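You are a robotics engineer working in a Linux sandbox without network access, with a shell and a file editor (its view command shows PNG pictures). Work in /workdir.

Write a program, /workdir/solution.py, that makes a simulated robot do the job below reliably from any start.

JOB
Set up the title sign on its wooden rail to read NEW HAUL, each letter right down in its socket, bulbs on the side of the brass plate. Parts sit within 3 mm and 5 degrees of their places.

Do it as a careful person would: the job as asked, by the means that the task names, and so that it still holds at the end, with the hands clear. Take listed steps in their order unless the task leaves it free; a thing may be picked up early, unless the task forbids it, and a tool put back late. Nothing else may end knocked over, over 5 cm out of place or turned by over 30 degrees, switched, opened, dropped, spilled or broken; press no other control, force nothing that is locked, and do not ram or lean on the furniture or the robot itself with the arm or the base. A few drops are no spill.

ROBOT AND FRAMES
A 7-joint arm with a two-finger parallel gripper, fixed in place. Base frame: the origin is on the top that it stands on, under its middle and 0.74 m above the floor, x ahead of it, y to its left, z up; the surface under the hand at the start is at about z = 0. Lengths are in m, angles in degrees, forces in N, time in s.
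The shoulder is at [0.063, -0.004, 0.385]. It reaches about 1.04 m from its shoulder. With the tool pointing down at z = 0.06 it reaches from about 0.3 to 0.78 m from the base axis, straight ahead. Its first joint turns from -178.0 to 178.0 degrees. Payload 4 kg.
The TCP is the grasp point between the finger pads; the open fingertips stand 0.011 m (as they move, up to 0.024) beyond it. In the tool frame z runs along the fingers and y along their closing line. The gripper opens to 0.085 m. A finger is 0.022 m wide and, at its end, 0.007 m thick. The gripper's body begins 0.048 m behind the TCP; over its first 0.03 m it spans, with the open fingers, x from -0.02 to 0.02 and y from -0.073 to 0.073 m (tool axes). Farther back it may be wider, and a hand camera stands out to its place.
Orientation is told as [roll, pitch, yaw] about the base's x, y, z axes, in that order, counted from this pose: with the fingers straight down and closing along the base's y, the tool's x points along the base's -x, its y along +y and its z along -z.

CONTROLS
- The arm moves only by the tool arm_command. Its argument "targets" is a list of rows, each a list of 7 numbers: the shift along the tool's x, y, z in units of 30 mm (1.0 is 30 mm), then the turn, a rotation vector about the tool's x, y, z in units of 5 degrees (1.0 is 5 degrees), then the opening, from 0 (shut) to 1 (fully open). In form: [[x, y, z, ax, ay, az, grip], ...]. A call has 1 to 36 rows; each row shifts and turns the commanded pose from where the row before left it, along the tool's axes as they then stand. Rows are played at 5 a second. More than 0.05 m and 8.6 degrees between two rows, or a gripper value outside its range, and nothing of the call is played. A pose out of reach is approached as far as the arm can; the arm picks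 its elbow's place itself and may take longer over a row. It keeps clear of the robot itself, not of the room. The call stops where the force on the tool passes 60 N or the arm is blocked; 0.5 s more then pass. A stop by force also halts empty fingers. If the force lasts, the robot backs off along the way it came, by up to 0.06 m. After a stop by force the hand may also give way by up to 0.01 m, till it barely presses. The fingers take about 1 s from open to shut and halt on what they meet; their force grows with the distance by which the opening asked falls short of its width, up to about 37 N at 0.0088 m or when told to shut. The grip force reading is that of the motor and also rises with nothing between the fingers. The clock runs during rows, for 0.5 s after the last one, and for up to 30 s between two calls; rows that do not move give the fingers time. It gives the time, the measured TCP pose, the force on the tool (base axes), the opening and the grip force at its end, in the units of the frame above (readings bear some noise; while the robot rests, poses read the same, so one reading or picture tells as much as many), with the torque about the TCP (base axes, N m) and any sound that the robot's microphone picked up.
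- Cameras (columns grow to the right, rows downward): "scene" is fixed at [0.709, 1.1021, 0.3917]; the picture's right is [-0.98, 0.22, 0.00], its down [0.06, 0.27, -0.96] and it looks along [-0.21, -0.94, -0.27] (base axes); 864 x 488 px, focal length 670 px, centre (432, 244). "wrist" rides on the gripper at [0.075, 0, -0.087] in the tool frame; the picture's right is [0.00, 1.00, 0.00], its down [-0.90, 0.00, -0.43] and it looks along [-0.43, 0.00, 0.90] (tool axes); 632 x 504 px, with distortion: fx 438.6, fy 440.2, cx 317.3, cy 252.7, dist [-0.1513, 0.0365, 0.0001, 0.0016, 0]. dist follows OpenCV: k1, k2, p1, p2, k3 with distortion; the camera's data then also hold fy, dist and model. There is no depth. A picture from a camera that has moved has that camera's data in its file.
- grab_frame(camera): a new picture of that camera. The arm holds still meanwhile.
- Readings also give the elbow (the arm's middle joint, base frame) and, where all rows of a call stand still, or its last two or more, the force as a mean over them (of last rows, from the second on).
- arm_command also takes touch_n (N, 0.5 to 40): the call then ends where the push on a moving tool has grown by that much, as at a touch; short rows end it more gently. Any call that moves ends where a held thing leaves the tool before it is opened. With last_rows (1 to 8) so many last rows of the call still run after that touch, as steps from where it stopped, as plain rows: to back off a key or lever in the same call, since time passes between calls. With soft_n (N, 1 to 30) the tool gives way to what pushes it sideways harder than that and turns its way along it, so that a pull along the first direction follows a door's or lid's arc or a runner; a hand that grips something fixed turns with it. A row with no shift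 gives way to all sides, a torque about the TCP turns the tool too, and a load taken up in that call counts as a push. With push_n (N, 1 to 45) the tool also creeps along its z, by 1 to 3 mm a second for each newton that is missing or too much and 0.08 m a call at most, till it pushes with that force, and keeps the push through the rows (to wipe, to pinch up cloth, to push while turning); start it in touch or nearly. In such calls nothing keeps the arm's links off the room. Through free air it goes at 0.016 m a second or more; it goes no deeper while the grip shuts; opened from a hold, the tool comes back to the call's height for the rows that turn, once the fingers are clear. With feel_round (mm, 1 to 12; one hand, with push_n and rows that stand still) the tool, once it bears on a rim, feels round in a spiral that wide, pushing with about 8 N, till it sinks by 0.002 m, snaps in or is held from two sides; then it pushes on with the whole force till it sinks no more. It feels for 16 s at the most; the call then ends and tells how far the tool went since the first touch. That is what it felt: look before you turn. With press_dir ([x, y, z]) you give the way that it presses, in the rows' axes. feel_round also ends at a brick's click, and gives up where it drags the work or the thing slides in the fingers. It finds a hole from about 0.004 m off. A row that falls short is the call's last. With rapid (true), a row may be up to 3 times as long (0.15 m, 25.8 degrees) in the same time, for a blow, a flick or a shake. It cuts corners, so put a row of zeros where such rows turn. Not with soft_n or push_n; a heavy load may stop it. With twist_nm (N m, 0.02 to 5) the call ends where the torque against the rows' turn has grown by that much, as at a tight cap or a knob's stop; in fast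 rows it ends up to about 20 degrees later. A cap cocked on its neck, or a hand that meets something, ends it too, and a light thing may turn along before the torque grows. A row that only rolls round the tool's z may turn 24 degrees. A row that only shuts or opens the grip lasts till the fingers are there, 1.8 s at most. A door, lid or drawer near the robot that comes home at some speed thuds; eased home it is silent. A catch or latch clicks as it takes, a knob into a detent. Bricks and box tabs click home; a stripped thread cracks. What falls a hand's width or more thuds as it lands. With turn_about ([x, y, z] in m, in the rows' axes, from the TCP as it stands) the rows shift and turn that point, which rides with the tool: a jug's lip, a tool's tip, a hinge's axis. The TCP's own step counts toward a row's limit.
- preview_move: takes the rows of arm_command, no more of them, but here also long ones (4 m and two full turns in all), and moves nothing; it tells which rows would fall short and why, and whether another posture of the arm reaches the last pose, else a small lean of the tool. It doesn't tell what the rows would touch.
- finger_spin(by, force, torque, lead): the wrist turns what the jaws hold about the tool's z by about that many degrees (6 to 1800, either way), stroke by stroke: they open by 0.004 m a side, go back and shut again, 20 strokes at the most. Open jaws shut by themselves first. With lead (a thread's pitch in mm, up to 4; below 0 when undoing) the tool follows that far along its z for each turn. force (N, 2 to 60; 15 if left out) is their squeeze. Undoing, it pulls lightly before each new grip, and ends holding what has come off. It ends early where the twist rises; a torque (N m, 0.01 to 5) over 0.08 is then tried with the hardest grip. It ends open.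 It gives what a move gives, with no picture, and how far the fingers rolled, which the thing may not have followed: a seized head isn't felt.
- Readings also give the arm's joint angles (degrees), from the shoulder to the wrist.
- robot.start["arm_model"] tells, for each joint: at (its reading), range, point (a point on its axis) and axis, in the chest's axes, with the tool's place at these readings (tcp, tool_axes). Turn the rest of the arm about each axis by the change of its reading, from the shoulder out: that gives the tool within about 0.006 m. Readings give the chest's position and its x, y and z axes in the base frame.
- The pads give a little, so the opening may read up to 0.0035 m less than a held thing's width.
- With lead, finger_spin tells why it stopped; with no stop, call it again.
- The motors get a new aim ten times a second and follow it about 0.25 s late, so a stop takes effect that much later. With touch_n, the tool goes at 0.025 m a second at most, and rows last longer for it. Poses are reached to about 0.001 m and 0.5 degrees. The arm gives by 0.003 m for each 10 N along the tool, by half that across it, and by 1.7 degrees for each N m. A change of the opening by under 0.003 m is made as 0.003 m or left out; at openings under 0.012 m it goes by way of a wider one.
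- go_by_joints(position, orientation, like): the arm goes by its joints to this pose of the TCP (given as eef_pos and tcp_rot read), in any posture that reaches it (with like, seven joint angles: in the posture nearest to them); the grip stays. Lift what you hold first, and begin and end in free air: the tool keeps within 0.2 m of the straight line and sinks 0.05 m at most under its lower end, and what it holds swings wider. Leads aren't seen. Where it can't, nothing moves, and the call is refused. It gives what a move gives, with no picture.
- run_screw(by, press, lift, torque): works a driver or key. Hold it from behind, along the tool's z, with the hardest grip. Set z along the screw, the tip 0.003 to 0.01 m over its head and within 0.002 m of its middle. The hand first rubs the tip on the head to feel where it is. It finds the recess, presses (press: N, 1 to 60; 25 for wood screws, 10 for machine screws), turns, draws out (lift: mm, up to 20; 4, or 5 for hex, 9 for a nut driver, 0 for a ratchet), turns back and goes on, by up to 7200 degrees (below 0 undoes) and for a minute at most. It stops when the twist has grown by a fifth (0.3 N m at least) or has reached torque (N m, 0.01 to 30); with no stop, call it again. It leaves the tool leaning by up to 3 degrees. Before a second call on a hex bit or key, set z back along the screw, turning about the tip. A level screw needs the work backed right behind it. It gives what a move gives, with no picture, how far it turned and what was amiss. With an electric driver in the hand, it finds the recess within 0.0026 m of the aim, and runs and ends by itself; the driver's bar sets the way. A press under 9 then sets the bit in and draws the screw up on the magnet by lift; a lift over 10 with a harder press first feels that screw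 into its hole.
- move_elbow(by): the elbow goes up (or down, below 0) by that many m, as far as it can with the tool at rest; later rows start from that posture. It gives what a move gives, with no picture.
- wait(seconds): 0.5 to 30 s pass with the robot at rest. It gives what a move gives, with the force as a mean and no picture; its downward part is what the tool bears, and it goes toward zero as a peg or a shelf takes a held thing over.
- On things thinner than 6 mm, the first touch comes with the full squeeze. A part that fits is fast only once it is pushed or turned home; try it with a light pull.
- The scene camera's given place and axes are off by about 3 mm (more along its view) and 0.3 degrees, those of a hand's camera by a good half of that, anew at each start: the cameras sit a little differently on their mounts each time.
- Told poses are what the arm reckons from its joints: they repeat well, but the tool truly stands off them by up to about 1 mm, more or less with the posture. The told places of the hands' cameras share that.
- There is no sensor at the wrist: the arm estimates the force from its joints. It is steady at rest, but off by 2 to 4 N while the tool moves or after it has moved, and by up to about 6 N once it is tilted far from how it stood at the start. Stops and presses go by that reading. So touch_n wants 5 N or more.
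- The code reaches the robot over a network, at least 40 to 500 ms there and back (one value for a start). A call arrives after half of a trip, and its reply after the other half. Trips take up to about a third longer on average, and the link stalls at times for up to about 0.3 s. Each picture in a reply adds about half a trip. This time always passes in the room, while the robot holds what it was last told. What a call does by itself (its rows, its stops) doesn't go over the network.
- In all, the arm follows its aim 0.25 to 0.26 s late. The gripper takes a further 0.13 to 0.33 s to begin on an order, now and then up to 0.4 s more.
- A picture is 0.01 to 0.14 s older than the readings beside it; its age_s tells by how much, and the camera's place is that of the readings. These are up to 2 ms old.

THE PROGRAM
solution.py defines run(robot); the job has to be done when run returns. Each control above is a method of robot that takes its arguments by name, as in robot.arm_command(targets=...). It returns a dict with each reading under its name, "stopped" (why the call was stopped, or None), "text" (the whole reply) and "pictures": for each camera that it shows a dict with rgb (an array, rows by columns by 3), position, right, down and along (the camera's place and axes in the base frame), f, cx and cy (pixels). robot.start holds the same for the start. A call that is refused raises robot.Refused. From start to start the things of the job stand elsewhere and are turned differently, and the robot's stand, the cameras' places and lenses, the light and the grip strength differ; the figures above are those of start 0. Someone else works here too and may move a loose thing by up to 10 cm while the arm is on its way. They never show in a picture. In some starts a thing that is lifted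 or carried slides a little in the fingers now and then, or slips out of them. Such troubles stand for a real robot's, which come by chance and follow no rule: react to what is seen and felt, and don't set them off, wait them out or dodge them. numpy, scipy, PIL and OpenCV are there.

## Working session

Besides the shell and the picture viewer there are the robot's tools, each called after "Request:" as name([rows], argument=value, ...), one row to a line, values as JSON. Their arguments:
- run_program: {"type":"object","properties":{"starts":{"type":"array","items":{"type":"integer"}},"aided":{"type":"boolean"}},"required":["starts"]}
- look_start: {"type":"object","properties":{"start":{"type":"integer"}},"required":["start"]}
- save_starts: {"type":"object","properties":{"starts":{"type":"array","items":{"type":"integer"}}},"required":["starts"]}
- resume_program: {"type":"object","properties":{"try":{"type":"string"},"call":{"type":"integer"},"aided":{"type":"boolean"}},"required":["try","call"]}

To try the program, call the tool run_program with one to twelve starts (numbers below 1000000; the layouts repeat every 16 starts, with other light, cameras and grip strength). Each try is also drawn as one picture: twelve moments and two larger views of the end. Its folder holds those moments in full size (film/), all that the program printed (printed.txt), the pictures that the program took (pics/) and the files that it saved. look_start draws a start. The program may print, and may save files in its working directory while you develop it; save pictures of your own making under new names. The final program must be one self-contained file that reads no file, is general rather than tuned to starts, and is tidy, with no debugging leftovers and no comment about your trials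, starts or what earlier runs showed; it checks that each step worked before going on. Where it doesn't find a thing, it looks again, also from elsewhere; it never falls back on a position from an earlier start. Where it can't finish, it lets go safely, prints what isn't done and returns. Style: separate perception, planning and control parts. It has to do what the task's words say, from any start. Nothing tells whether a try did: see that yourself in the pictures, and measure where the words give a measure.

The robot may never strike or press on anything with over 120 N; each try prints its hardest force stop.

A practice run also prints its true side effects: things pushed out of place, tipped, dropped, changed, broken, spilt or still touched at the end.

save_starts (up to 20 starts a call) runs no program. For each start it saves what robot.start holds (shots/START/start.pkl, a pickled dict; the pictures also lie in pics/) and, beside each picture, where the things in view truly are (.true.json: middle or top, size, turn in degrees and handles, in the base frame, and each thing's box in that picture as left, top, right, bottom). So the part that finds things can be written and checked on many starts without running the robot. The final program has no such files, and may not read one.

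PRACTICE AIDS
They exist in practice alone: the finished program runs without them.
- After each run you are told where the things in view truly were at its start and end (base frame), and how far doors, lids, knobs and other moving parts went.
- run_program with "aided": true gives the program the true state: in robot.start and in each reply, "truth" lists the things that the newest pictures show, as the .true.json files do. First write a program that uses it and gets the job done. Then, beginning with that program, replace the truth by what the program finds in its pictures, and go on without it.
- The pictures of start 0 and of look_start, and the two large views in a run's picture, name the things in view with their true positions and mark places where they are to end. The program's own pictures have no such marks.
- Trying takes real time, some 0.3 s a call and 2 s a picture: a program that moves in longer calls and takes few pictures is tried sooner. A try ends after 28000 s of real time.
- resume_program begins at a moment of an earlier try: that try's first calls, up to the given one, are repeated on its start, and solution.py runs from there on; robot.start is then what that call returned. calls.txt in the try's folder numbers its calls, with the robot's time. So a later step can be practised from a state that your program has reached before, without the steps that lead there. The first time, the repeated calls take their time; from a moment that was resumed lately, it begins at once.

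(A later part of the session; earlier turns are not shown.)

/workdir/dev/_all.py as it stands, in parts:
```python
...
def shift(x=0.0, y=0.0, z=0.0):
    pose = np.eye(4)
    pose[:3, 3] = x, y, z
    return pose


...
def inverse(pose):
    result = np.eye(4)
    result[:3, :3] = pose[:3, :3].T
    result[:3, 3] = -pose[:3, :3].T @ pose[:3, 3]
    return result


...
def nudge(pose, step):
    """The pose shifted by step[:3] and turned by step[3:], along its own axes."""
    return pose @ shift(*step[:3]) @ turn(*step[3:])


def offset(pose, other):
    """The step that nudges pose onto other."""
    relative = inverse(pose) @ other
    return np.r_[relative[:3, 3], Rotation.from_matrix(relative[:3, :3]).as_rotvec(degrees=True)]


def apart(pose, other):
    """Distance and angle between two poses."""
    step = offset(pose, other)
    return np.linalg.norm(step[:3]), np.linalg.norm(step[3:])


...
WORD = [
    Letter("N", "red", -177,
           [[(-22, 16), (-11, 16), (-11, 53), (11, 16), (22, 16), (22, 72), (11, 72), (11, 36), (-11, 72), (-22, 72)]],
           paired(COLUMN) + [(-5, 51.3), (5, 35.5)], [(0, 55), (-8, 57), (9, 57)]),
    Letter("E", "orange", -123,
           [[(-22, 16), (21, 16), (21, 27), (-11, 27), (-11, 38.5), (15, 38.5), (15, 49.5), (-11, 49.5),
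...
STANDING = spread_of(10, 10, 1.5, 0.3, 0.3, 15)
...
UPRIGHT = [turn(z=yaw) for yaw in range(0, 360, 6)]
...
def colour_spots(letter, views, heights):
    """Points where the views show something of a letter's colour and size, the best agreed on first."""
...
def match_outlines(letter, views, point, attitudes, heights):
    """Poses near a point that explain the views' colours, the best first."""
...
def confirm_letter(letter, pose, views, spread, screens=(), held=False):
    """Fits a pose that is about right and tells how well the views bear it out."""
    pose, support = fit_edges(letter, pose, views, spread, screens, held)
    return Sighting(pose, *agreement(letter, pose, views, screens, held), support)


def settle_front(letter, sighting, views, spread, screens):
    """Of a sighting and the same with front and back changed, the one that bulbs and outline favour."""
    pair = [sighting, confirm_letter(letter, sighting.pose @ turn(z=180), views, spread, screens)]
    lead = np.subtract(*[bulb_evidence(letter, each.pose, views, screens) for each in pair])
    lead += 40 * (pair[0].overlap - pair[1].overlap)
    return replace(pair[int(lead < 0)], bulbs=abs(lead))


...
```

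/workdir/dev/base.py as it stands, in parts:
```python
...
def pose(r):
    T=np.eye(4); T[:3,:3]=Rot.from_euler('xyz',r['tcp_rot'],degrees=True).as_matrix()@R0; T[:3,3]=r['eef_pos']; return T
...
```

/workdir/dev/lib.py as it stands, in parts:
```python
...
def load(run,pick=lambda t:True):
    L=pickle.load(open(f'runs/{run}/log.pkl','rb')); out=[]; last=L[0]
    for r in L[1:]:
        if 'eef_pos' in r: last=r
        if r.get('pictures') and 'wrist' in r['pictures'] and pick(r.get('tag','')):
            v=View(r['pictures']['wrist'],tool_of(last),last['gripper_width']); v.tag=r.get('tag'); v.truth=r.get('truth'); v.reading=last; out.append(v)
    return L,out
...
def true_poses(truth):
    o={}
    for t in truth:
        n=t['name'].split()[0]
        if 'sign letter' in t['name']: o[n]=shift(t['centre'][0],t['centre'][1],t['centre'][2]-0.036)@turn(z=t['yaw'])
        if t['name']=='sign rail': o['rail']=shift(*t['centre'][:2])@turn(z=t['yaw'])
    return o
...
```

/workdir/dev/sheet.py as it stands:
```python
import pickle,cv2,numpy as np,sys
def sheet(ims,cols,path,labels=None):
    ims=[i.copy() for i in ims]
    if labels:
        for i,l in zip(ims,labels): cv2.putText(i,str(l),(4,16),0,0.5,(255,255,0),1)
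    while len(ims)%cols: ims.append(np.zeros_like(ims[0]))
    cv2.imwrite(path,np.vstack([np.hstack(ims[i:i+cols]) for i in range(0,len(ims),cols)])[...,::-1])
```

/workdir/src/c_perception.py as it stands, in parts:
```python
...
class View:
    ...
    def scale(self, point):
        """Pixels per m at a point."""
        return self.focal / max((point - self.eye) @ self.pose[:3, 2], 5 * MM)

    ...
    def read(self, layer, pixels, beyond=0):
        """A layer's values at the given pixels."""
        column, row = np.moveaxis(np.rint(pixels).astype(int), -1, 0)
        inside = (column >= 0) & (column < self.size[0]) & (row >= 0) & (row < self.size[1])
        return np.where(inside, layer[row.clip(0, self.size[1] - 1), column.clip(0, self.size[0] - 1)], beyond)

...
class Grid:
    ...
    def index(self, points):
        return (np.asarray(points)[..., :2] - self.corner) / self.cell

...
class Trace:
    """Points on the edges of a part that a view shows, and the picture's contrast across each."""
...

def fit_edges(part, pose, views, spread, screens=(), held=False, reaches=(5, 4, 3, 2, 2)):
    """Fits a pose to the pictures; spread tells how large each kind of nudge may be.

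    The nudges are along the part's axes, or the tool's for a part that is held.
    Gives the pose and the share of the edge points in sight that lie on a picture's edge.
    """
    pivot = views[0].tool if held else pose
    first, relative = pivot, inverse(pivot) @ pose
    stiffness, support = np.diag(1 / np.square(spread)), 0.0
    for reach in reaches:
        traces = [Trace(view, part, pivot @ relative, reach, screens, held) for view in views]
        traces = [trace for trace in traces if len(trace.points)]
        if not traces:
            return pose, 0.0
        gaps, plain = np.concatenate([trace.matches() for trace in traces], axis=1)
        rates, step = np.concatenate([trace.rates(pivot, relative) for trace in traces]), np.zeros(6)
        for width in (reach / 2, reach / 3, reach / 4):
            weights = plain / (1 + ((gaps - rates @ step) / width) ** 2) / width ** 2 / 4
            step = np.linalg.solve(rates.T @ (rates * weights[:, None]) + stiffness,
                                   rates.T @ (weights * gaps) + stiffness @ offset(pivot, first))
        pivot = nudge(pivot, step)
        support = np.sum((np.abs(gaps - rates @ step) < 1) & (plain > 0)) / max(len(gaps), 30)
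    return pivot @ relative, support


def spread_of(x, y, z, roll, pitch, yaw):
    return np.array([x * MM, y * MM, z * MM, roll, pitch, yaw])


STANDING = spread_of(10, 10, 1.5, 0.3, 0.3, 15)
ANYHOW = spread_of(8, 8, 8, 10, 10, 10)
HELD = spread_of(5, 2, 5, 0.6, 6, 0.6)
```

```bash
cd /workdir && cat src/d_parts.py
```

```text
# ======================================================================================
# Perception: letters
# ======================================================================================

UPRIGHT = [turn(z=yaw) for yaw in range(0, 360, 6)]
FACES_DOWN = [np.eye(4), turn(x=90), turn(x=-90), turn(y=90), turn(y=-90), turn(x=180)]
FALLEN = [turn(z=yaw) @ face for yaw in range(0, 360, 10) for face in FACES_DOWN]
LEANING = [turn(z=yaw) @ lean @ face for yaw in range(0, 360, 15) for face in FACES_DOWN
           for lean in (turn(x=-28), turn(x=28), turn(y=-28), turn(y=28))]


def resting(letter, point, attitude, z=0.0):
    """The pose with this attitude, its middle over the point and its lowest corner at the height z."""
    pose = shift(*point[:2]) @ attitude @ shift(*-letter.MIDDLE)
    return shift(z=z - carry(pose, letter.hull[0].corners.tolist() + letter.corners.tolist())[:, 2].min()) @ pose


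def is_upright(pose, within=6.0):
    return pose[2, 2] > np.cos(np.radians(within))


class Patch:
    """The part of a view round a point, scored for holding a letter's body or its foot."""
    DENSITY, RADIUS, SPAN = 0.7 / MM, 36, 24

    def __init__(self, view, letter, point, held=False):
        self.view, self.letter = view, letter
        self.zoom = self.DENSITY / view.scale(point)
        self.middle = view.project(point)
        self.half = self.RADIUS + self.SPAN
        body, foot = np.zeros((2, len(KINDS)), np.float32)
        body[[OTHER, DARK, WOOD, TABLE]] = -0.3, -0.5, -0.7, -1.0
        foot[[OTHER, DARK, WOOD, TABLE]] = -0.1, 0.5, -0.1, -0.6
        body[TABLE + 1:], foot[KINDS.index(letter.colour)] = -0.15, -0.1
        body[KINDS.index(letter.colour)] = 1.0
        steps = (np.arange(4 * self.half + 2) - 2 * self.half - 0.5) / 2 / self.zoom
        kinds = view.read(view.bare_kinds if held else view.kinds, self.middle + np.stack(np.meshgrid(steps, steps), -1))
        side = 2 * self.half + 1
        self.scores = cv2.resize(np.dstack([body[kinds], foot[kinds]]), (side, side), interpolation=cv2.INTER_AREA)
        self.scores /= (self.DENSITY * 40 * MM) ** 2
        self.empty = not (kinds != HIDDEN).any()

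    def drawing(self, pose, middle, radius):
        outlines = (self.view.project(carry(pose, self.letter.pieces)) - middle) * self.zoom + radius
        canvas = np.zeros((2 * radius + 1, 2 * radius + 1), np.uint8)
        layers = [(outlines[:1], 2), (outlines[1:], 1)]
        over_foot = carry(inverse(pose), self.view.eye)[2] > self.letter.FOOT_HEIGHT
        for shapes, value in layers if over_foot else layers[::-1]:
            paint(canvas, shapes, value)
        return np.dstack([canvas == 1, canvas == 2]).astype(np.float32)

    def score(self, pose):
        return float((self.drawing(pose, self.middle, self.half) * self.scores).sum())

    def shifted_scores(self, pose, shifts):
        """The scores of a pose after each of many small shifts."""
        middle = carry(pose, self.letter.MIDDLE)
        table = cv2.matchTemplate(self.scores, self.drawing(pose, self.view.project(middle), self.RADIUS), cv2.TM_CCORR)
        cells = (self.view.project(middle + shifts) - self.middle) * self.zoom + self.SPAN
        return ndimage.map_coordinates(table, cells.T[::-1], order=1)


def colour_spots(letter, views, heights):
    """Points where the views show something of a letter's colour and size, the best agreed on first."""
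    spots = []
    for number, view in enumerate(views):
        mask = ndimage.binary_opening(view.kinds == KINDS.index(letter.colour), np.ones((2, 2)))
        mask = cv2.morphologyEx(np.uint8(mask), cv2.MORPH_CLOSE, np.ones((5, 5), np.uint8))
        _, _, stats, centres = cv2.connectedComponentsWithStats(mask)
        for (area, pixel), z in itertools.product(zip(stats[1:, cv2.CC_STAT_AREA], centres[1:]), heights):
            point = view.ground(pixel, z)
            size = area / (view.scale(point) * 40 * MM) ** 2
            if 0.15 < size < 3 and area > 40 and np.hypot(*point[:2]) < 1.1:
                spots.append((number, min(size, 0.8), point))

    def backing(point):
        return sum(max([size * np.exp(-(np.linalg.norm(point - other) / (25 * MM)) ** 2)
                        for source, size, other in spots if source == number], default=0) for number in range(len(views)))

    points = []
    for point in sorted((point for _, _, point in spots), key=backing, reverse=True):
        if all(np.linalg.norm((point - other)[:2]) > 35 * MM for other in points):
            points.append(point)
    return points


def match_outlines(letter, views, point, attitudes, heights):
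    """Poses near a point that explain the views' colours, the best first."""
    patches = [patch for patch in (Patch(view, letter, point) for view in views) if not patch.empty]
    across = np.arange(-24, 25, 2) * MM
    shifts = np.array(list(itertools.product(across, across, heights)))
    ranking = []
    for attitude in attitudes:
        pose = resting(letter, point, attitude)
        scores = sum((patch.shifted_scores(pose, shifts) for patch in patches), np.zeros(len(shifts)))
        ranking.append((scores.max(), shift(*shifts[scores.argmax()]) @ pose))
    return [pose for _, pose in sorted(ranking, key=lambda entry: -entry[0])]


def climb_outline(letter, pose, views, steps, held=False):
    """Nudges a pose about the letter's middle while that explains the views' colours better."""
    patches = [Patch(view, letter, carry(pose, letter.MIDDLE), held) for view in views]
    centre = shift(*letter.MIDDLE)
    best = sum(patch.score(pose) for patch in patches)
    for size in (2, 2, 2, 1, 1, 1, 0.5, 0.5):
        for step in np.diag(steps * size)[steps > 0]:
            for way in (1, -1):
                trial = nudge(pose @ centre, way * step) @ inverse(centre)
                score = sum(patch.score(trial) for patch in patches)
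                if score > best:
                    best, pose = score, trial
    return pose


def agreement(letter, pose, views, screens=(), held=False):
    """How well outline and colour overlap in the views, from 0 to 1, and how much of it they show."""
    common = either = shown = 0.0
    for view in views:
        kinds = view.bare_kinds if held else view.kinds
        pieces, middle = carry(pose, letter.pieces[1:]), carry(pose, letter.MIDDLE)
        scale, coloured = view.scale(middle), kinds == KINDS.index(letter.colour)
        slack = max(1, round(scale * MM))
        body, wide = view.cover(pieces), view.cover(pieces, slack)
        core = cv2.erode(np.uint8(body), np.ones((2 * slack + 1,) * 2, np.uint8)).astype(bool) & (kinds != HIDDEN)
        nearer = [carry(other_pose, other.pieces) for other, other_pose in screens if other is not RAIL
                  and np.linalg.norm(carry(other_pose, other.MIDDLE) - view.eye) < np.linalg.norm(middle - view.eye)]
        if nearer:
            core &= ~view.cover(np.concatenate(nearer), slack)
        bulbs = view.project(carry(pose, letter.bulbs[in_sight(view, letter, pose, letter.bulbs)]))
        for bulb in bulbs:
            core = cv2.circle(np.uint8(core), np.int32(bulb + 0.5), round(scale * letter.BULB_RADIUS) + 1, 0, -1).astype(bool)
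        blobs = cv2.connectedComponents(np.uint8(coloured))[1]
        spilt = np.isin(blobs, np.unique(blobs[core & coloured])) & ~wide
        unit_area = (scale * 40 * MM) ** 2
        common += np.sum(core & coloured) / unit_area
        against = np.select([coloured, kinds == TABLE, kinds == OTHER], [1.0, 1.0, 0.6], 0.3)
        either += (against[core].sum() + spilt.sum()) / unit_area
        shown += core.sum() / unit_area
    return common / max(either, 1e-6), shown


def bulb_evidence(letter, pose, views, screens=()):
    """Above 0 where bulbs show as this pose has them, below 0 where they should and don't."""
    evidence = 0.0
    for view in views:
        facing = -unit(carry(inverse(pose), view.eye) - letter.MIDDLE)[1]
        if facing < 0.15:
            continue
        scale = view.scale(carry(pose, letter.MIDDLE))
        pale = cv2.GaussianBlur(view.image.min(2), (0, 0), max(0.6, 0.7 * scale * MM)) / view.level
        pixels = view.project(carry(pose, letter.bulbs))
        inner = cv2.erode(np.uint8(view.cover(carry(pose, letter.pieces))), np.ones((5, 5), np.uint8)).astype(bool)
        usable = in_sight(view, letter, pose, letter.bulbs, screens) & view.read(inner & ~view.hidden, pixels, False)
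        angles = np.radians(range(0, 360, 45))
        round_about = view.read(pale, pixels[:, None] + np.c_[np.cos(angles), np.sin(angles)] * (scale * 3.6 * MM + 1))
        contrast = view.read(pale, pixels) - np.percentile(round_about, 40, axis=1)
        evidence += min(1.0, facing / 0.35) * ((contrast[usable] - 0.08) / 0.05).clip(-1, 1).sum()
    return evidence


@dataclass
class Sighting:
    pose: np.ndarray
    overlap: float
    shown: float
    support: float
    bulbs: float = 0.0

    @property
    def merit(self):
        return self.overlap + 0.5 * self.support + 0.1 * np.tanh(self.bulbs / 6)

    @property
    def good(self):
        return self.overlap > 0.75 and self.support > 0.45 and self.shown > 0.25


def confirm_letter(letter, pose, views, spread, screens=(), held=False):
    """Fits a pose that is about right and tells how well the views bear it out."""
    pose, support = fit_edges(letter, pose, views, spread, screens, held)
    return Sighting(pose, *agreement(letter, pose, views, screens, held), support)


def settle_front(letter, sighting, views, spread, screens):
    """Of a sighting and the same with front and back changed, the one that bulbs and outline favour."""
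    pair = [sighting, confirm_letter(letter, sighting.pose @ turn(z=180), views, spread, screens)]
    lead = np.subtract(*[bulb_evidence(letter, each.pose, views, screens) for each in pair])
    lead += 40 * (pair[0].overlap - pair[1].overlap)
    return replace(pair[int(lead < 0)], bulbs=abs(lead))


def best_sighting(letter, trials, views, spread, screens):
    sightings = [confirm_letter(letter, pose, views, spread, screens) for pose in trials]
    if not sightings:
        return None
    best = max(sightings, key=lambda sighting: sighting.merit * min(1.0, sighting.shown / 0.4))
    best = settle_front(letter, best, views, spread, screens)
    return best if best.good else None


def find_standing(letter, views, screens=()):
    """Searches the views for a letter that stands on the table. Gives a sighting, or None."""
    trials = [match_outlines(letter, views, point, UPRIGHT, [0.0])[0] for point in colour_spots(letter, views, [0.045])[:5]]
    return best_sighting(letter, trials, views, STANDING, screens)


def find_fallen(letter, views, screens=()):
    """Searches the views for a letter that lies, leans or stands on something. Gives a sighting, or None."""
    trials = [climb_outline(letter, pose, views, spread_of(1.5, 1.5, 1.5, 4, 4, 4))
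              for point in colour_spots(letter, views, [0.015, 0.03, 0.045, 0.06, 0.075])[:2] for attitudes in (FALLEN, LEANING)
              for pose in match_outlines(letter, views, point, attitudes, np.arange(0, 31, 6) * MM)[:4]]
    return best_sighting(letter, trials, views, ANYHOW, screens)


DRIFTS = nudges(np.linspace(-9, 9, 19), np.linspace(-9, 9, 19), 0, 0, 0, np.linspace(-9, 9, 7))
SLIDES = nudges(np.arange(-10, 10.1, 0.7), 0, np.arange(-8, 20.1, 1.5), 0, np.arange(-16, 16.1, 1.6), 0)


def track_letter(letter, pose, view, screens):
    """Fits anew a letter that should be within some mm of a pose. Gives a sighting."""
    spread = STANDING if is_upright(pose, 3) else ANYHOW * 0.3
    spot = shift(*carry(pose, letter.MIDDLE))
    trials = rank_by_edges(letter, pose, [view], spot @ DRIFTS @ inverse(spot) @ pose, screens)
    return max((confirm_letter(letter, trial, [view], spread, screens) for trial in [pose, *trials[:3]]),
               key=lambda sighting: sighting.merit)


def find_held(letter, view, expected, firmly):
    """Finds the letter between the jaws, where it may have slid or swung. Gives a sighting.

    firmly says that the expected pose has been measured in the hand before.
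    """
    unmoved = confirm_letter(letter, expected, [view], HELD * (0.06 if firmly else 0.3), held=True)
    centred = view.tool @ shift(y=carry(inverse(view.tool), unmoved.pose[:3, 3] - expected[:3, 3] + view.tool[:3, 3])[1])
    trials = rank_by_edges(letter, expected, [view], centred @ SLIDES @ inverse(view.tool) @ expected, held=True)
    slid = max((confirm_letter(letter, pose, [view], HELD, held=True) for pose in trials[:5]), key=lambda each: each.merit)
    return slid if slid.merit > unmoved.merit + 0.03 else unmoved


# ======================================================================================
# Perception: the rail and everything else on the table
# ======================================================================================

def find_rail(views, near, screens=(), facing=None):
    """Searches for the rail round a point. Gives its pose, or None.

    Its front is told by the brass plate and the middle socket, or else kept as in the pose facing.
    """
    grid = Grid(near, 1.5, 5 * MM)
    inner, outer = np.zeros((2, len(KINDS)), np.float32)
    inner[[WOOD, OTHER, TABLE]], outer[[WOOD, DARK, TABLE]] = (1, -0.1, -1), (-0.8, -0.4, 0.3)
    seen = [view.from_above(view.kinds, grid, 22 * MM) for view in views]
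    layers = sum(np.dstack([inner[kinds], outer[kinds]]) for kinds in seen)
    layers /= np.maximum(sum(kinds != HIDDEN for kinds in seen), 1)[..., None]
    half, best = 50, (-np.inf, None)
    cells = np.stack(np.meshgrid(*[np.arange(-half, half + 1) * grid.cell] * 2), -1)
    for yaw in range(0, 180, 2):
        beyond = (np.abs(cells @ turn(z=yaw)[:2, :2]) - (RAIL.LENGTH / 2, RAIL.WIDTH / 2)).max(2)
        shape = np.dstack([beyond < 0, (beyond > 6 * MM) & (beyond < 30 * MM)]).astype(np.float32)
        _, score, _, (column, row) = cv2.minMaxLoc(cv2.matchTemplate(layers.astype(np.float32), shape, cv2.TM_CCORR))
        best = max(best, (score, shift(*grid.point(row + half, column + half)) @ turn(z=yaw)), key=lambda entry: entry[0])
    fits = [refit_rail(pose, views, screens, 14) for pose in (best[1], best[1] @ turn(z=180))]
    if facing is None:
        lead = np.subtract(*[brass_evidence(pose, views, screens) for pose, _ in fits])
    else:
        lead = best[1][:3, 0] @ facing[:3, 0]
    pose, support = fits[int(lead < 0)]
    return pose if support > 0.4 and abs(lead) > 0.1 else None


def refit_rail(pose, views, screens, span):
    """Fits the rail's pose where it is at most span mm off. Gives the pose and its support."""
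    shifts = np.linspace(-span, span, 21)
    pose = rank_by_edges(RAIL, pose, views, pose @ nudges(shifts, shifts, 0, 0, 0, shifts[::4] / 8), screens)[0]
    return fit_edges(RAIL, pose, views, spread_of(5, 5, 1.5, 0.2, 0.15, 2), screens, reaches=(4, 3, 2, 2))


def brass_evidence(pose, views, screens):
    """How much more golden than the wood the places of the plate and of the middle contact are."""
    plate = np.array([(x, -RAIL.WIDTH / 2, 16 * MM) for x in np.linspace(-35, 35, 9) * MM])
    contact = RAIL.contacts[3] + np.outer(np.linspace(-7, 7, 9) * MM, (1, 0, 0))
    evidence = 0.0
    for view in views:
        gold = (view.image[..., 1] - view.image[..., 2]) / view.level
        for points in (plate, contact):
            pixels = view.project(carry(pose, points))
            usable = in_sight(view, RAIL, pose, points, screens) & ~view.read(view.hidden, pixels, True)
            evidence += (view.read(gold, pixels)[usable] - 0.05).sum() / len(points)
    return evidence


def large_patches(mask, area):
    _, patches, stats, _ = cv2.connectedComponentsWithStats(mask)
    return mask & (stats[patches, cv2.CC_STAT_AREA] > area)


class Clutter:
    """How high unknown things may stand: whatever no picture has shown bare table through."""
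    LAYER, LAYERS, SLOPE, FAR = 10 * MM, 44, 2.0, 40 * MM

    def __init__(self, centre):
        self.grid = Grid(centre, 1.4, 5 * MM)
        self.levels = np.full((self.grid.count,) * 2, self.LAYERS, np.uint8)
        self.paper = np.zeros_like(self.levels)
        self._room = None

    def carve(self, view):
        light = np.log(cv2.GaussianBlur(view.image.sum(2), (0, 0), 1.2) + 30)
        table = np.uint8((view.kinds == TABLE) & (np.hypot(*np.gradient(light)) < 0.045))
        table = large_patches(cv2.erode(table, np.ones((3, 3), np.uint8)), 2500)
        for level in range(self.LAYERS):
            bare = view.from_above(table, self.grid, level * self.LAYER) > 0
            self.levels[bare & (self.levels > level)] = level
        paper = np.uint8((view.kinds == OTHER) & (view.image.min(2) > 0.5 * view.level))
        self.paper |= view.from_above(large_patches(paper, 6000), self.grid, 0.0)
        self._room = None

    def footprint(self, part, pose, margin):
        corners = carry(pose, np.concatenate([solid.corners for solid in part.hull]))
        free = paint(np.ones_like(self.levels), [self.grid.index(corners)], 0)
        return cv2.distanceTransform(free, cv2.DIST_L2, 5) * self.grid.cell <= margin

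    def explain(self, part, pose):
        """Takes a known part out of the clutter."""
        self.levels[self.footprint(part, pose, 11 * MM)] = 0
        self._room = None

    def heights(self):
        """Leaflets are taken to lean back from their foot, and other large things from a hand's height."""
        taken = np.uint8(ndimage.binary_opening(self.levels > 0, np.ones((2, 2))))
        large = cv2.morphologyEx(taken, cv2.MORPH_OPEN, cv2.getStructuringElement(cv2.MORPH_ELLIPSE, (15, 15)))
        depth = cv2.distanceTransform(taken, cv2.DIST_L2, 5) * self.grid.cell
        upright = np.where(cv2.dilate(self.paper & large, np.ones((9, 9), np.uint8)), 0.0, 0.1)
        limit = np.where(cv2.dilate(large, np.ones((7, 7), np.uint8)), upright + self.SLOPE * depth, 0.16)
        return np.minimum(self.levels * self.LAYER, limit) * taken

    def room(self, points):
        """Each point's distance from the clutter, up to FAR; below 0 inside it."""
        if self._room is None:
            heights, layers = self.heights(), []
            for level in range(self.LAYERS):
                free = np.uint8(heights <= level * self.LAYER + MM)
                beside = cv2.distanceTransform(free, cv2.DIST_L2, 5) - cv2.distanceTransform(1 - free, cv2.DIST_L2, 5)
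                layers.append((beside * self.grid.cell).clip(-self.FAR, self.FAR))
            self._room = np.array(layers)
            for below in range(1, 5):
                over = np.hypot(np.array(layers[:-below]).clip(0, None), (below - 0.5) * self.LAYER)
                self._room[below:] = np.minimum(self._room[below:], over)
        column, row = np.moveaxis(self.grid.index(points), -1, 0)
        return ndimage.map_coordinates(self._room, [points[..., 2] / self.LAYER, row, column], order=1, mode="nearest")

    def strangers(self, view, parts, point, radius=0.13):
        """Whether a view shows a thing near a point that neither the clutter nor the parts account for."""
        slack = round(4 * MM * view.scale(point))
        known = np.uint8(view.cover(np.array([carry(pose, solid.corners) for part, pose in parts for solid in part.hull])))
        for level in range(15):
            known |= cv2.warpPerspective(np.uint8(self.levels > level), view.mapping(self.grid, level * self.LAYER), view.size)
        known = cv2.dilate(known, np.ones((2 * slack + 1,) * 2, np.uint8))
        strange = np.uint8((view.kinds != TABLE) & (view.kinds != HIDDEN) & (known == 0))
        rows, columns = np.nonzero(ndimage.binary_opening(view.from_above(strange, self.grid, 0.03), np.ones((3, 3))))
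        return np.sum(np.linalg.norm(self.grid.point(rows, columns) - point[:2], axis=1) < radius) > 12
```

```bash
cd /workdir && cat dev/lib.py dev/path.py dev/base.py dev/t6.py dev/t8.py dev/t10.py; cat solution.py | head -120; ls runs; cat shots/0/pics/*scene*.true.json | head -c 3000
```

```text
import sys,pickle,json,glob,time,os
sys.path.insert(0,'dev')
from sheet import sheet
_src=''.join(open(f).read() for f in sorted(glob.glob('/workdir/src/*.py')))
open('/workdir/dev/_all.py','w').write(_src)
from _all import *
np.set_printoptions(precision=3,suppress=True,linewidth=200)
def tool_of(r):
    T=np.eye(4); T[:3,:3]=Rotation.from_euler('xyz',r['tcp_rot'],degrees=True).as_matrix()@np.diag([-1.,1,-1]); T[:3,3]=r['eef_pos']; return T
def load(run,pick=lambda t:True):
    L=pickle.load(open(f'runs/{run}/log.pkl','rb')); out=[]; last=L[0]
    for r in L[1:]:
        if 'eef_pos' in r: last=r
        if r.get('pictures') and 'wrist' in r['pictures'] and pick(r.get('tag','')):
            v=View(r['pictures']['wrist'],tool_of(last),last['gripper_width']); v.tag=r.get('tag'); v.truth=r.get('truth'); v.reading=last; out.append(v)
    return L,out
PAL=np.array([(0,0,0),(200,200,200),(50,50,50),(90,50,40),(150,130,90),(255,0,0),(255,128,0),(255,255,0),(0,200,0),(0,200,200),(0,60,255),(160,0,255),(255,130,200)],np.uint8)
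def u8(v,g=0.7): return (255*(v.image/255)**g).astype(np.uint8)
LET={l.colour:l for l in WORD}
def true_poses(truth):
    o={}
    for t in truth:
        n=t['name'].split()[0]
        if 'sign letter' in t['name']: o[n]=shift(t['centre'][0],t['centre'][1],t['centre'][2]-0.036)@turn(z=t['yaw'])
        if t['name']=='sign rail': o['rail']=shift(*t['centre'][:2])@turn(z=t['yaw'])
    return o
def draw(v,items,im=None,z=1):
    im=cv2.resize(u8(v),None,fx=z,fy=z,interpolation=cv2.INTER_CUBIC) if im is None else im
    for part,pose in items:
        e=part.edges; s=np.linspace(0,1,40 if part is not RAIL else 150)[:,None,None]; X=(e[:,0]+(e[:,1]-e[:,0])*s).reshape(-1,3)
        X=X[in_sight(v,part,pose,X)]; uv=np.rint((v.project(carry(pose,X))+.5)*z-.5).astype(int)
        ok=(uv>=0).all(1)&(uv[:,0]<im.shape[1])&(uv[:,1]<im.shape[0]); im[uv[ok,1],uv[ok,0]]=(255,255,255)
        if part is not RAIL:
            for b in (v.project(carry(pose,part.bulbs[in_sight(v,part,pose,part.bulbs)]))+.5)*z-.5: cv2.circle(im,np.int32(b+.5),1,(255,0,255),-1)
    return im
SH=np.array([0.06,0,0.385])
def wrap(a): return (a+180)%360-180
def split(T):
    z=T[:3,2]; ax=np.cross([0,0,-1],z); s=np.linalg.norm(ax)
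    lean=ax/s*np.degrees(np.arctan2(s,-z[2])) if s>1e-9 else np.zeros(3)
    U=Rot.from_rotvec(-lean,degrees=True).as_matrix()@T[:3,:3]
    d=T[:3,3]-SH; az=np.degrees(np.arctan2(d[1],d[0]))
    l=Rz(-az)@lean
    return np.array([az,np.hypot(d[0],d[1]),T[2,3],wrap(np.degrees(np.arctan2(U[1,0],U[0,0]))-az),l[0],l[1]])
def join(c):
    az,r,z,psi,a,b=c; T=np.eye(4)
    T[:3,:3]=Rz(az)@Rot.from_rotvec([a,b,0],degrees=True).as_matrix()@Rz(psi+180)@R0
    T[:3,3]=Rz(az)@[r,0,0]+[SH[0],0,z]; return T
def transit(a,T,tag=''):
    A_=pose(a.last); c0=split(A_); c1=split(T); j7=a.last['joint angles'][6]
    c0[3]=j7+wrap(c0[3]-j7)
    n=int(np.ceil(max(abs(c1[3]+c1[0]-c0[3]-c0[0])/6.5+np.linalg.norm(c1[4:]-c0[4:])/8,np.linalg.norm(T[:3,3]-A_[:3,3])/0.035,1)))
    rs=[];P=A_
    for i in range(1,n+1):
        Q=join(c0+(c1-c0)*i/n); rs+=rows(P,Q,a.grip,0.049,8.5); P=Q
    for i in range(0,len(rs),36): r=a.note(a.r.arm_command(targets=rs[i:i+36]),tag)
    return r
def up(T,d): T=T.copy(); T[2,3]+=d; return T
import numpy as np, pickle, time
from scipy.spatial.transform import Rotation as Rot
R0=np.diag([-1.,1,-1])
def pose(r):
    T=np.eye(4); T[:3,:3]=Rot.from_euler('xyz',r['tcp_rot'],degrees=True).as_matrix()@R0; T[:3,3]=r['eef_pos']; return T
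def Rz(a): return Rot.from_euler('z',a,degrees=True).as_matrix()
def Ry(a): return Rot.from_euler('y',a,degrees=True).as_matrix()
def Rx(a): return Rot.from_euler('x',a,degrees=True).as_matrix()
def mk(p,yaw,ty=0,tx=0):
    T=np.eye(4); T[:3,:3]=Rz(yaw)@R0@Ry(ty)@Rx(tx); T[:3,3]=p; return T
def rows(A,B,grip,step=0.045,astep=8.):
    rv=Rot.from_matrix(A[:3,:3].T@B[:3,:3]).as_rotvec(degrees=True); d=B[:3,3]-A[:3,3]
    n=max(1,int(np.ceil(max(np.linalg.norm(d)/step,np.linalg.norm(rv)/astep))))
    R=A[:3,:3]; out=[]
    for i in range(n):
        out.append([*map(float,R.T@d/n/0.03),*map(float,rv/n/5),grip]); R=R@Rot.from_rotvec(rv/n,degrees=True).as_matrix()
    return out
class A:
    def __init__(s,robot): s.r=robot; s.last=robot.start; s.log=[robot.start]; s.grip=1.
    def note(s,r,tag=''):
        s.last=r; r['tag']=tag; s.log.append(r); print(len(s.log)-1,tag,r.get('clock'),r.get('eef_pos'),r.get('tcp_rot'),r.get('wrist_force'),r.get('gripper_width'),r.get('joint angles'),r.get('stopped'),list(r.get('pictures',{}))); return r
    def move(s,T,tag='',step=0.045,astep=8.,**k):
        rs=rows(pose(s.last),T,s.grip,step,astep)
        for i in range(0,len(rs),36): r=s.note(s.r.arm_command(targets=rs[i:i+36],**k),tag)
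        return r
    def joints(s,T,tag='',**k):
        o=Rot.from_matrix(T[:3,:3]@R0).as_euler('xyz',degrees=True)
        return s.note(s.r.go_by_joints(position=[float(v) for v in T[:3,3]],orientation=[float(v) for v in o],**k),tag)
    def grab(s,cam='wrist',tag=''):
        r=s.r.grab_frame(camera=cam); r['tag']=tag; s.log.append(r); return r
    def save(s): pickle.dump(s.log,open('log.pkl','wb'))
from lib import *
ims=[]
for s in (0,1,8,9,13,15):
    L,V=load(f'009_start{s}'); T={}
    for v in V: T.update(true_poses(v.truth))
    G={l.name:find_standing(l,V) for l in WORD}
    print(s,' '.join('%s %.2f/%.2f/%.0f%s'%(l.name,G[l.name].overlap,G[l.name].support,G[l.name].bulbs,'' if apart(T[l.colour],G[l.name].pose)[1]<8 else ' WRONG') for l in WORD))
    scr=[(l,G[l.name].pose) for l in WORD]
    t=time.time(); p=find_rail(V,T['rail'][:3,3]+[.1,.1,0],scr); print('   rail',(offset(T['rail'],p)*[1e3,1e3,1e3,1,1,1]).round(1),refit_rail(p,V,scr,4)[1],brass_evidence(p,V,scr),brass_evidence(p@turn(z=180),V,scr),'%.1fs'%(time.time()-t))
    t=time.time(); c=Clutter(p[:3,3])
    for v in V: c.carve(v)
    for a,b in scr+[(RAIL,p)]: c.explain(a,b)
    c.room(np.zeros((1,3))); print('   %.1fs'%(time.time()-t))
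    h=c.heights(); im=cv2.applyColorMap(np.uint8((h/0.2).clip(0,1)*255),cv2.COLORMAP_TURBO)[...,::-1].copy(); im[h==0]=255
    im=cv2.resize(im,None,fx=4,fy=4,interpolation=cv2.INTER_NEAREST)
    for a,b in scr+[(RAIL,p)]: cv2.polylines(im,[cv2.convexHull(np.int32(c.grid.index(carry(b,a.hull[0].corners))*4+2))],True,(0,0,0))
    for v in V:
        for t in v.truth:
            q=np.int32(c.grid.index(t['centre'])*4+2); cv2.circle(im,q,2,(255,0,255),-1)
    ims.append(im[200:-200,200:-200][::-1])
sheet(ims,3,'v/a.png')
from lib import *
L,V=load('006_start2',lambda t:t.split()[-1] in('at','lift','over','h20','h4') or t.startswith('open'))
print([(v.tag,v.reading['gripper_width']) for v in V if v.tag.startswith('open')])
U=[1e3,1e3,1e3,1,1,1]; ims=[]
for v in V:
    c=v.tag.split()[0]
    if c not in LET: continue
    l=LET[c]; T=true_poses(v.truth)
    if v.tag.endswith(' at'): G=inverse(v.tool)@T[c]; continue
    t=time.time(); g=find_held(l,v,v.tool@G,False); dt=time.time()-t
    txt=''
    if 'rail' in T and v.tag.split()[1] in('h20','h4','over'):
        scr=[(l,g.pose)]+[(m,T[m.colour]) for m in WORD if m is not l and m.colour in T]
        p,sup=refit_rail(T['rail']@shift(.004,-.003),[v],scr,8); txt='rail %s %.2f  rel %s true %s'%((offset(T['rail'],p)*U).round(1),sup,(offset(p@l.seat,g.pose)*U).round(1),(offset(T['rail']@l.seat,T[c])*U).round(0)[[0,1,2,5]])
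        if 'h20' in v.tag: ims.append(draw(v,[(l,g.pose),(RAIL,p)],z=2)[60:1100,450:1000])
    print(v.tag.ljust(12),(offset(G,inverse(v.tool)@g.pose)*U).round(1),'ov %.2f sup %.2f %.1fs'%(g.overlap,g.support,dt),txt)
sheet(ims[:4],4,'v/a.png')
from lib import *
for s in range(36):
    st=pickle.load(open(f'shots/{s}/start.pkl','rb'))
    V=[View(st['pictures']['scene']),View(st['pictures']['wrist'],tool_of(st),st['gripper_width'])]
    T={}
    for c in ('scene','wrist'): T.update(true_poses(json.load(open(f'shots/{s}/pics/000_{c}.true.json'))['things']))
    t=time.time()
    p=find_rail(V,[0.45,0.1,0])
    out=[];P=[]
    for l in WORD:
        g=find_standing(l,V[:1])
        if g is None: out.append(l.name+' --')
        else: out.append(l.name+' %2.0f'%(1e3*apart(T[l.colour],g.pose)[0] if l.colour in T else -1))
    print(s,'rail',None if p is None else np.round(np.array(apart(T['rail'],p))*[1e3,1]),' '.join(out),'%.1f'%(time.time()-t))
import numpy as np, pickle, time
from scipy.spatial.transform import Rotation as Rot
R0=np.diag([-1.,1,-1])
def pose(r):
    T=np.eye(4); T[:3,:3]=Rot.from_euler('xyz',r['tcp_rot'],degrees=True).as_matrix()@R0; T[:3,3]=r['eef_pos']; return T
def Rz(a): return Rot.from_euler('z',a,degrees=True).as_matrix()
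def Ry(a): return Rot.from_euler('y',a,degrees=True).as_matrix()
def Rx(a): return Rot.from_euler('x',a,degrees=True).as_matrix()
def mk(p,yaw,ty=0,tx=0):
    T=np.eye(4); T[:3,:3]=Rz(yaw)@R0@Ry(ty)@Rx(tx); T[:3,3]=p; return T
def rows(A,B,grip,step=0.045,astep=8.):
    rv=Rot.from_matrix(A[:3,:3].T@B[:3,:3]).as_rotvec(degrees=True); d=B[:3,3]-A[:3,3]
    n=max(1,int(np.ceil(max(np.linalg.norm(d)/step,np.linalg.norm(rv)/astep))))
    R=A[:3,:3]; out=[]
    for i in range(n):
        out.append([*map(float,R.T@d/n/0.03),*map(float,rv/n/5),grip]); R=R@Rot.from_rotvec(rv/n,degrees=True).as_matrix()
    return out
class A:
    def __init__(s,robot): s.r=robot; s.last=robot.start; s.log=[robot.start]; s.grip=1.
    def note(s,r,tag=''):
        s.last=r; r['tag']=tag; s.log.append(r); 0 and print(len(s.log)-1,tag,r.get('clock'),r.get('eef_pos'),r.get('tcp_rot'),r.get('wrist_force'),r.get('gripper_width'),r.get('joint angles'),r.get('stopped'),list(r.get('pictures',{}))); return r
    def move(s,T,tag='',step=0.045,astep=8.,**k):
        rs=rows(pose(s.last),T,s.grip,step,astep)
        for i in range(0,len(rs),36): r=s.note(s.r.arm_command(targets=rs[i:i+36],**k),tag)
        return r
    def joints(s,T,tag='',**k):
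        o=Rot.from_matrix(T[:3,:3]@R0).as_euler('xyz',degrees=True)
        return s.note(s.r.go_by_joints(position=[float(v) for v in T[:3,3]],orientation=[float(v) for v in o],**k),tag)
    def grab(s,cam='wrist',tag=''):
        r=s.r.grab_frame(camera=cam); r['tag']=tag; s.log.append(r); return r
    def save(s): pickle.dump(s.log,open('log.pkl','wb'))
SH=np.array([0.06,0,0.385])
def wrap(a): return (a+180)%360-180
def split(T):
    z=T[:3,2]; ax=np.cross([0,0,-1],z); s=np.linalg.norm(ax)
    lean=ax/s*np.degrees(np.arctan2(s,-z[2])) if s>1e-9 else np.zeros(3)
    U=Rot.from_rotvec(-lean,degrees=True).as_matrix()@T[:3,:3]
    d=T[:3,3]-SH; az=np.degrees(np.arctan2(d[1],d[0]))
    l=Rz(-az)@lean
    return np.array([az,np.hypot(d[0],d[1]),T[2,3],wrap(np.degrees(np.arctan2(U[1,0],U[0,0]))-az),l[0],l[1]])
def join(c):
    az,r,z,psi,a,b=c; T=np.eye(4)
    T[:3,:3]=Rz(az)@Rot.from_rotvec([a,b,0],degrees=True).as_matrix()@Rz(psi+180)@R0
    T[:3,3]=Rz(az)@[r,0,0]+[SH[0],0,z]; return T
def transit(a,T,tag=''):
    A_=pose(a.last); c0=split(A_); c1=split(T); j7=a.last['joint angles'][6]
    c0[3]=j7+wrap(c0[3]-j7)
    n=int(np.ceil(max(abs(c1[3]+c1[0]-c0[3]-c0[0])/6.5+np.linalg.norm(c1[4:]-c0[4:])/8,np.linalg.norm(T[:3,3]-A_[:3,3])/0.035,1)))
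    rs=[];P=A_
    for i in range(1,n+1):
        Q=join(c0+(c1-c0)*i/n); rs+=rows(P,Q,a.grip,0.049,8.5); P=Q
    for i in range(0,len(rs),36): r=a.note(a.r.arm_command(targets=rs[i:i+36]),tag)
    return r
def up(T,d): T=T.copy(); T[2,3]+=d; return T
CAM=np.array([0.075,0,-0.087])
def run(robot):
    a=A(robot)
    T=[t for t in robot.start['truth'] if 'sign letter' in t['name'] and t['name'].split()[0] not in('pink','grey')]
    c=np.mean([t['centre'] for t in T],0); az=np.degrees(np.arctan2(c[1],c[0]-0.06))
    P=pose(a.last); P[2,3]=0.39; a.move(P)
    s=np.sign(a.last['joint angles'][6])
    for b in (125*s,0,-125*s):
        V=mk([0,0,0],az+b+180,ty=-10)
        cam=np.array([c[0],c[1],0.47])+Rz(az+b)@[0.15,0,0]
        V[:3,3]=cam-V[:3,:3]@CAM
        while np.linalg.norm(V[:3,3]-0.31*V[:3,2]-SH)>0.71: V[:3,3]-=Rz(az)@[0.01,0,0]
        transit(a,V); a.note(robot.wait(seconds=0.5)); a.grab(tag='survey')
    a.save()
002_start1
003_start6
004_start2
005_start2
006_start2
007_start4
009_start0
009_start1
009_start13
009_start15
009_start8
009_start9
{"time_s": 0.0, "things": [{"name": "sign rail", "centre": [0.644, 0.266, 0.015], "size": [0.43, 0.07, 0.03], "yaw": -138.0, "tilt": 0, "foot_top_z": [0.0, 0.03], "box": [192, 283, 444, 429]}, {"name": "red sign letter", "centre": [0.364, 0.19, 0.036], "size": [0.048, 0.024, 0.072], "yaw": 31.0, "tilt": 0, "foot_top_z": [0.0, 0.072], "box": [507, 266, 539, 320]}, {"name": "orange sign letter", "centre": [0.563, 0.314, 0.036], "size": [0.048, 0.024, 0.072], "yaw": -138.0, "tilt": 0, "foot_top_z": [0.0, 0.072], "box": [392, 305, 427, 371]}, {"name": "yellow sign letter", "centre": [0.712, 0.215, 0.036], "size": [0.048, 0.024, 0.072], "yaw": -107.0, "tilt": 0, "foot_top_z": [0.0, 0.072], "box": [280, 288, 307, 347]}, {"name":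 "green sign letter", "centre": [0.557, 0.036, 0.036], "size": [0.048, 0.024, 0.072], "yaw": -41.0, "tilt": 0, "foot_top_z": [0.0, 0.072], "box": [368, 247, 400, 295]}, {"name": "teal sign letter", "centre": [0.777, 0.273, 0.036], "size": [0.048, 0.024, 0.072], "yaw": 34.0, "tilt": 0, "foot_top_z": [0.0, 0.072], "box": [222, 310, 265, 371]}, {"name": "blue sign letter", "centre": [0.541, 0.424, 0.036], "size": [0.048, 0.024, 0.072], "yaw": -29.0, "tilt": 0, "foot_top_z": [0.0, 0.072], "box": [425, 339, 470, 409]}, {"name": "purple sign letter", "centre": [0.506, 0.351, 0.036], "size": [0.048, 0.024, 0.072], "yaw": 114.0, "tilt": 0, "foot_top_z": [0.0, 0.072], "box": [442, 311, 481, 378]}, {"name": "pink sign letter", "centre": [0.484, 0.23, 0.036], "size": [0.048, 0.024, 0.072], "yaw": -120.0, "tilt": 0, "foot_top_z": [0.0, 0.072], "box": [441, 279, 466, 337]}, {"name": "shock mount", "centre": [0.382, 0.071, 0.022], "size": [0.058, 0.058, 0.044], "yaw": -135.0, "tilt": 0, "foot_top_z": [0.0, 0.044], "box": [472, 261, 507, 293]}, {"name": "microphone stem", "centre": [0.301, 0.032, 0.023], "size": [0.027, 0.027, 0.046], "yaw": -135.0, "tilt": 0, "foot_top_z": [0.0, 0.046], "box": [519, 254, 532, 273]}]}
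```

View /workdir/start0/pics/000_scene.png

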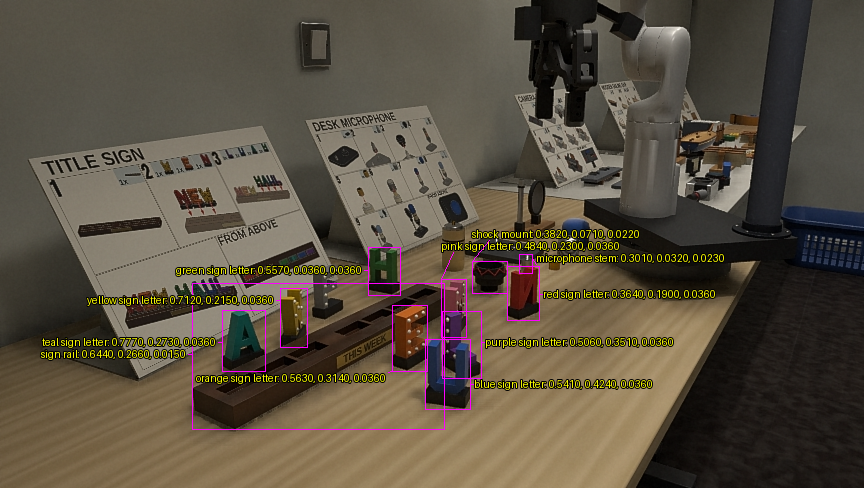

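```bash
cd /workdir && cat > dev/t11.py <<'E'
from lib import *
import _all
L,V=load('009_start13'); T={}
for v in V: T.update(true_poses(v.truth))
ims=[]
for l in WORD:
    trials=[match_outlines(l,V,p,UPRIGHT,[0.0])[0] for p in colour_spots(l,V,[0.045])[:5]]
    for t in trials:
        s=confirm_letter(l,t,V,STANDING)
        s2=settle_front(l,s,V,STANDING,())
        print(l.name,(np.array(apart(T[l.colour],s.pose))*[1e3,1]).round(1),'%.2f %.2f %.2f'%(s.overlap,s.support,s.shown),'|',(np.array(apart(T[l.colour],s2.pose))*[1e3,1]).round(1),'%.2f %.2f %.2f %.1f'%(s2.overlap,s2.support,s2.shown,s2.bulbs), [ '%.2f'%confirm_letter(l,s2.pose,[v],STANDING).support for v in V])
E
python dev/t11.py
```

```text
N [1.4 0.4] 0.84 0.79 2.24 | [1.4 0.4] 0.84 0.79 2.24 19.5 ['0.00', '0.95', '0.93']
E [3.5 2. ] 0.95 0.64 2.24 | [3.5 2. ] 0.95 0.64 2.24 11.8 ['0.98', '0.27', '0.98']
E [259.2  32.5] 0.27 0.41 2.07 | [259.2  32.5] 0.27 0.41 2.07 2.3 ['0.33', '0.00', '0.44']
E [563.2 131.6] 0.57 0.17 0.19 | [563.2 131.6] 0.57 0.17 0.19 3.5 ['0.23', '0.00', '0.00']
W [  2.2 177.6] 0.82 0.57 2.52 | [2.2 2.5] 0.89 0.55 2.20 14.8 ['0.83', '0.91', '1.00']
W [95.6 96.1] 0.10 0.39 1.86 | [95.6 96.1] 0.10 0.39 1.86 4.7 ['0.57', '0.00', '0.37']
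H [3.4 0.2] 0.97 0.77 1.98 | [3.4 0.2] 0.97 0.77 1.98 5.0 ['0.96', '0.63', '0.00']
H [268.5  71.9] 0.24 0.27 0.72 | [268.6 107.2] 0.25 0.27 0.72 0.5 ['0.27', '0.00', '0.00']
A [  1.3 178.7] 0.82 0.69 1.40 | [2.  0.9] 0.82 0.70 1.22 8.2 ['0.79', '0.00', '0.57']
A [154.1  80.6] 0.28 0.46 1.53 | [154.2  97.6] 0.27 0.54 1.65 4.6 ['0.23', '0.57', '0.00']
U [2.4 0.1] 0.89 0.83 2.20 | [2.4 0.1] 0.89 0.83 2.20 9.6 ['0.98', '0.00', '0.92']
U [847.8  65.8] 0.87 0.49 1.00 | [842.9 127.1] 0.78 0.35 1.25 1.5 ['0.00', '0.44', '0.00']
U [442.1  24.4] 0.22 0.48 1.70 | [442.1 155.7] 0.21 0.49 1.84 4.7 ['0.50', '0.47', '0.00']
L [2.3 5.3] 0.93 0.43 2.03 | [2.3 5.3] 0.93 0.43 2.03 23.4 ['0.73', '0.97', '1.00']
```

```bash
cd /workdir && python - <<'E'
import re
p='src/c_perception.py'; s=open(p).read()
a=s.index('def fit_edges'); b=s.index('def spread_of')
s=s[:a]+'''def fit_edges(part, pose, views, spread, screens=(), held=False, reaches=(5, 4, 3, 2, 2)):
    """Fits a pose to the pictures; spread tells how large each kind of nudge may be.

    The nudges are along the part's axes, or the tool's for a part that is held. Since the camera's
    told place is a little off, each of several views may also have the part a little aside.
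    Gives the pose and the share of the edge points in sight that lie on a picture's edge.
    """
    pivot = views[0].tool if held else pose
    first, relative, asides = pivot, inverse(pivot) @ pose, np.zeros((len(views), 2))
    stiffness = np.diag(1 / np.square(np.r_[spread, np.full(asides.size, 1.5 * MM if len(views) > 1 else 1e-6)]))
    support = 0.0
    for reach in reaches:
        matches, rates = [], []
        for number, view in enumerate(views):
            seen_at = shift(*view.pose[:3, :2] @ asides[number]) @ pivot
            trace = Trace(view, part, seen_at @ relative, reach, screens, held)
            if len(trace.points):
                sideways = np.kron(np.eye(len(views))[number], trace.across * view.scale(pose[:3, 3]))
                matches.append(trace.matches())
                rates.append(np.c_[trace.rates(seen_at, relative), sideways])
        if not matches:
            return pose, 0.0
        (gaps, plain), rates = np.concatenate(matches, axis=1), np.concatenate(rates)
        step, back = np.zeros(len(stiffness)), np.r_[offset(pivot, first), -asides.ravel()]
        for width in (reach / 2, reach / 3, reach / 4):
            weights = plain / (1 + ((gaps - rates @ step) / width) ** 2) / width ** 2 / 4
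            step = np.linalg.solve(rates.T @ (rates * weights[:, None]) + stiffness,
                                   rates.T @ (weights * gaps) + stiffness @ back)
        pivot, asides = nudge(pivot, step[:6]), asides + step[6:].reshape(-1, 2)
        support = np.sum((np.abs(gaps - rates @ step) < 1) & (plain > 0)) / max(len(gaps), 30)
    return pivot @ relative, support


'''+s[b:]
open(p,'w').write(s)
E
python dev/t11.py; python dev/t6.py
```

```text
N [1.7 0.6] 0.90 0.93 2.25 | [1.7 0.6] 0.90 0.93 2.25 22.9 ['0.00', '0.95', '0.93']
E [2.2 0.1] 0.96 0.98 2.28 | [2.2 0.1] 0.96 0.98 2.28 10.9 ['0.98', '0.27', '0.98']
E [259.1  32.4] 0.28 0.42 2.07 | [259.1  32.4] 0.28 0.42 2.07 2.4 ['0.23', '0.00', '0.42']
E [563.3 131.5] 0.57 0.17 0.19 | [563.3 131.5] 0.57 0.17 0.19 11.1 ['0.23', '0.00', '0.00']
W [  1.5 179. ] 0.82 0.91 2.53 | [2.1 1. ] 0.90 0.92 2.22 12.9 ['0.83', '0.91', '1.00']
W [95.8 96.5] 0.09 0.41 1.88 | [95.8 96.5] 0.09 0.41 1.88 4.9 ['0.40', '0.00', '0.43']
H [1.8 0.3] 0.98 0.97 1.97 | [1.8 0.3] 0.98 0.97 1.97 2.7 ['0.96', '0.63', '0.00']
H [268.5  71.9] 0.24 0.27 0.72 | [268.6 107.2] 0.25 0.27 0.72 0.6 ['0.27', '0.00', '0.00']
A [  1.8 179.7] 0.91 0.87 1.38 | [2.4 0.3] 0.97 0.87 1.22 10.2 ['0.77', '0.00', '0.57']
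A [154.5  81.6] 0.28 0.49 1.54 | [154.8  96.9] 0.27 0.51 1.64 4.4 ['0.23', '0.52', '0.00']
U [1.6 0.1] 0.92 0.96 2.21 | [1.6 0.1] 0.92 0.96 2.21 15.7 ['0.98', '0.00', '0.92']
U [847.7  61.9] 0.84 0.41 0.96 | [843.8 132.7] 0.72 0.45 1.20 3.3 ['0.00', '0.44', '0.00']
U [442.4  23.7] 0.22 0.52 1.67 | [442.2 155.8] 0.21 0.50 1.84 5.8 ['0.53', '0.48', '0.00']
L [2.3 0.3] 0.95 0.98 2.00 | [2.3 0.3] 0.95 0.98 2.00 24.5 ['0.73', '0.97', '1.00']
0 N 0.94/0.93/4 E 0.95/0.89/17 W 0.96/0.95/15 H 1.00/0.97/13 A 1.00/0.97/7 U 0.89/0.92/3 L 0.95/0.96/18
   rail [-0.3  0.4 -0.5  0.1  0.   0.3] 0.9425162689804772 1.3940647 0.06723307 1.1s
   0.2s
1 N 0.92/0.95/14 E 0.94/0.97/11 W 0.99/0.96/6 H 0.98/0.83/8 A 0.98/0.96/15 U 0.97/0.94/9 L 0.98/0.92/17
   rail [ 0.1  1.3 -1.3  0.2 -0.1 -0.3] 0.9433368310598111 1.8039029 0.052336473 1.1s
   0.3s
8 N 0.88/0.96/16 E 0.92/0.98/5 W 0.97/0.95/15 H 0.98/0.94/12 A 0.99/0.93/3 U 0.94/0.96/9 L 0.99/0.97/20
   rail [1.6 0.4 1.3 0.1 0.  0.3] 0.9528585757271816 1.8509252 0.017194131 1.1s
   0.2s
9 N 0.76/0.73/1 WRONG E 0.89/0.99/10 W 0.98/0.96/11 H 0.97/0.98/16 A 0.98/0.88/13 U 0.95/0.98/9 L 0.94/0.94/19
   rail [ 0.3  0.1 -4.   0.1 -0.  -0.3] 0.9216799091940976 1.7291514 0.102873646 1.3s
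   0.3s
13 N 0.90/0.93/23 E 0.96/0.98/11 W 0.90/0.92/13 H 0.98/0.97/3 A 0.97/0.87/10 U 0.92/0.96/16 L 0.95/0.98/24
   rail [-0.5 -0.8  2.1  0.2 -0.  -0.4] 0.8995771670190275 1.4661477 0.07086459 1.1s
   0.2s
15 N 0.86/0.83/25 E 0.97/0.85/10 W 0.98/0.92/11 H 1.00/0.90/7 A 0.97/0.81/18 U 0.93/0.95/13 L 0.98/0.89/22
   rail [ 1.4 -0.2 -0.1  0.1 -0.1  0.1] 0.9151982378854625 1.7208476 0.057021953 1.1s
   0.2s
```

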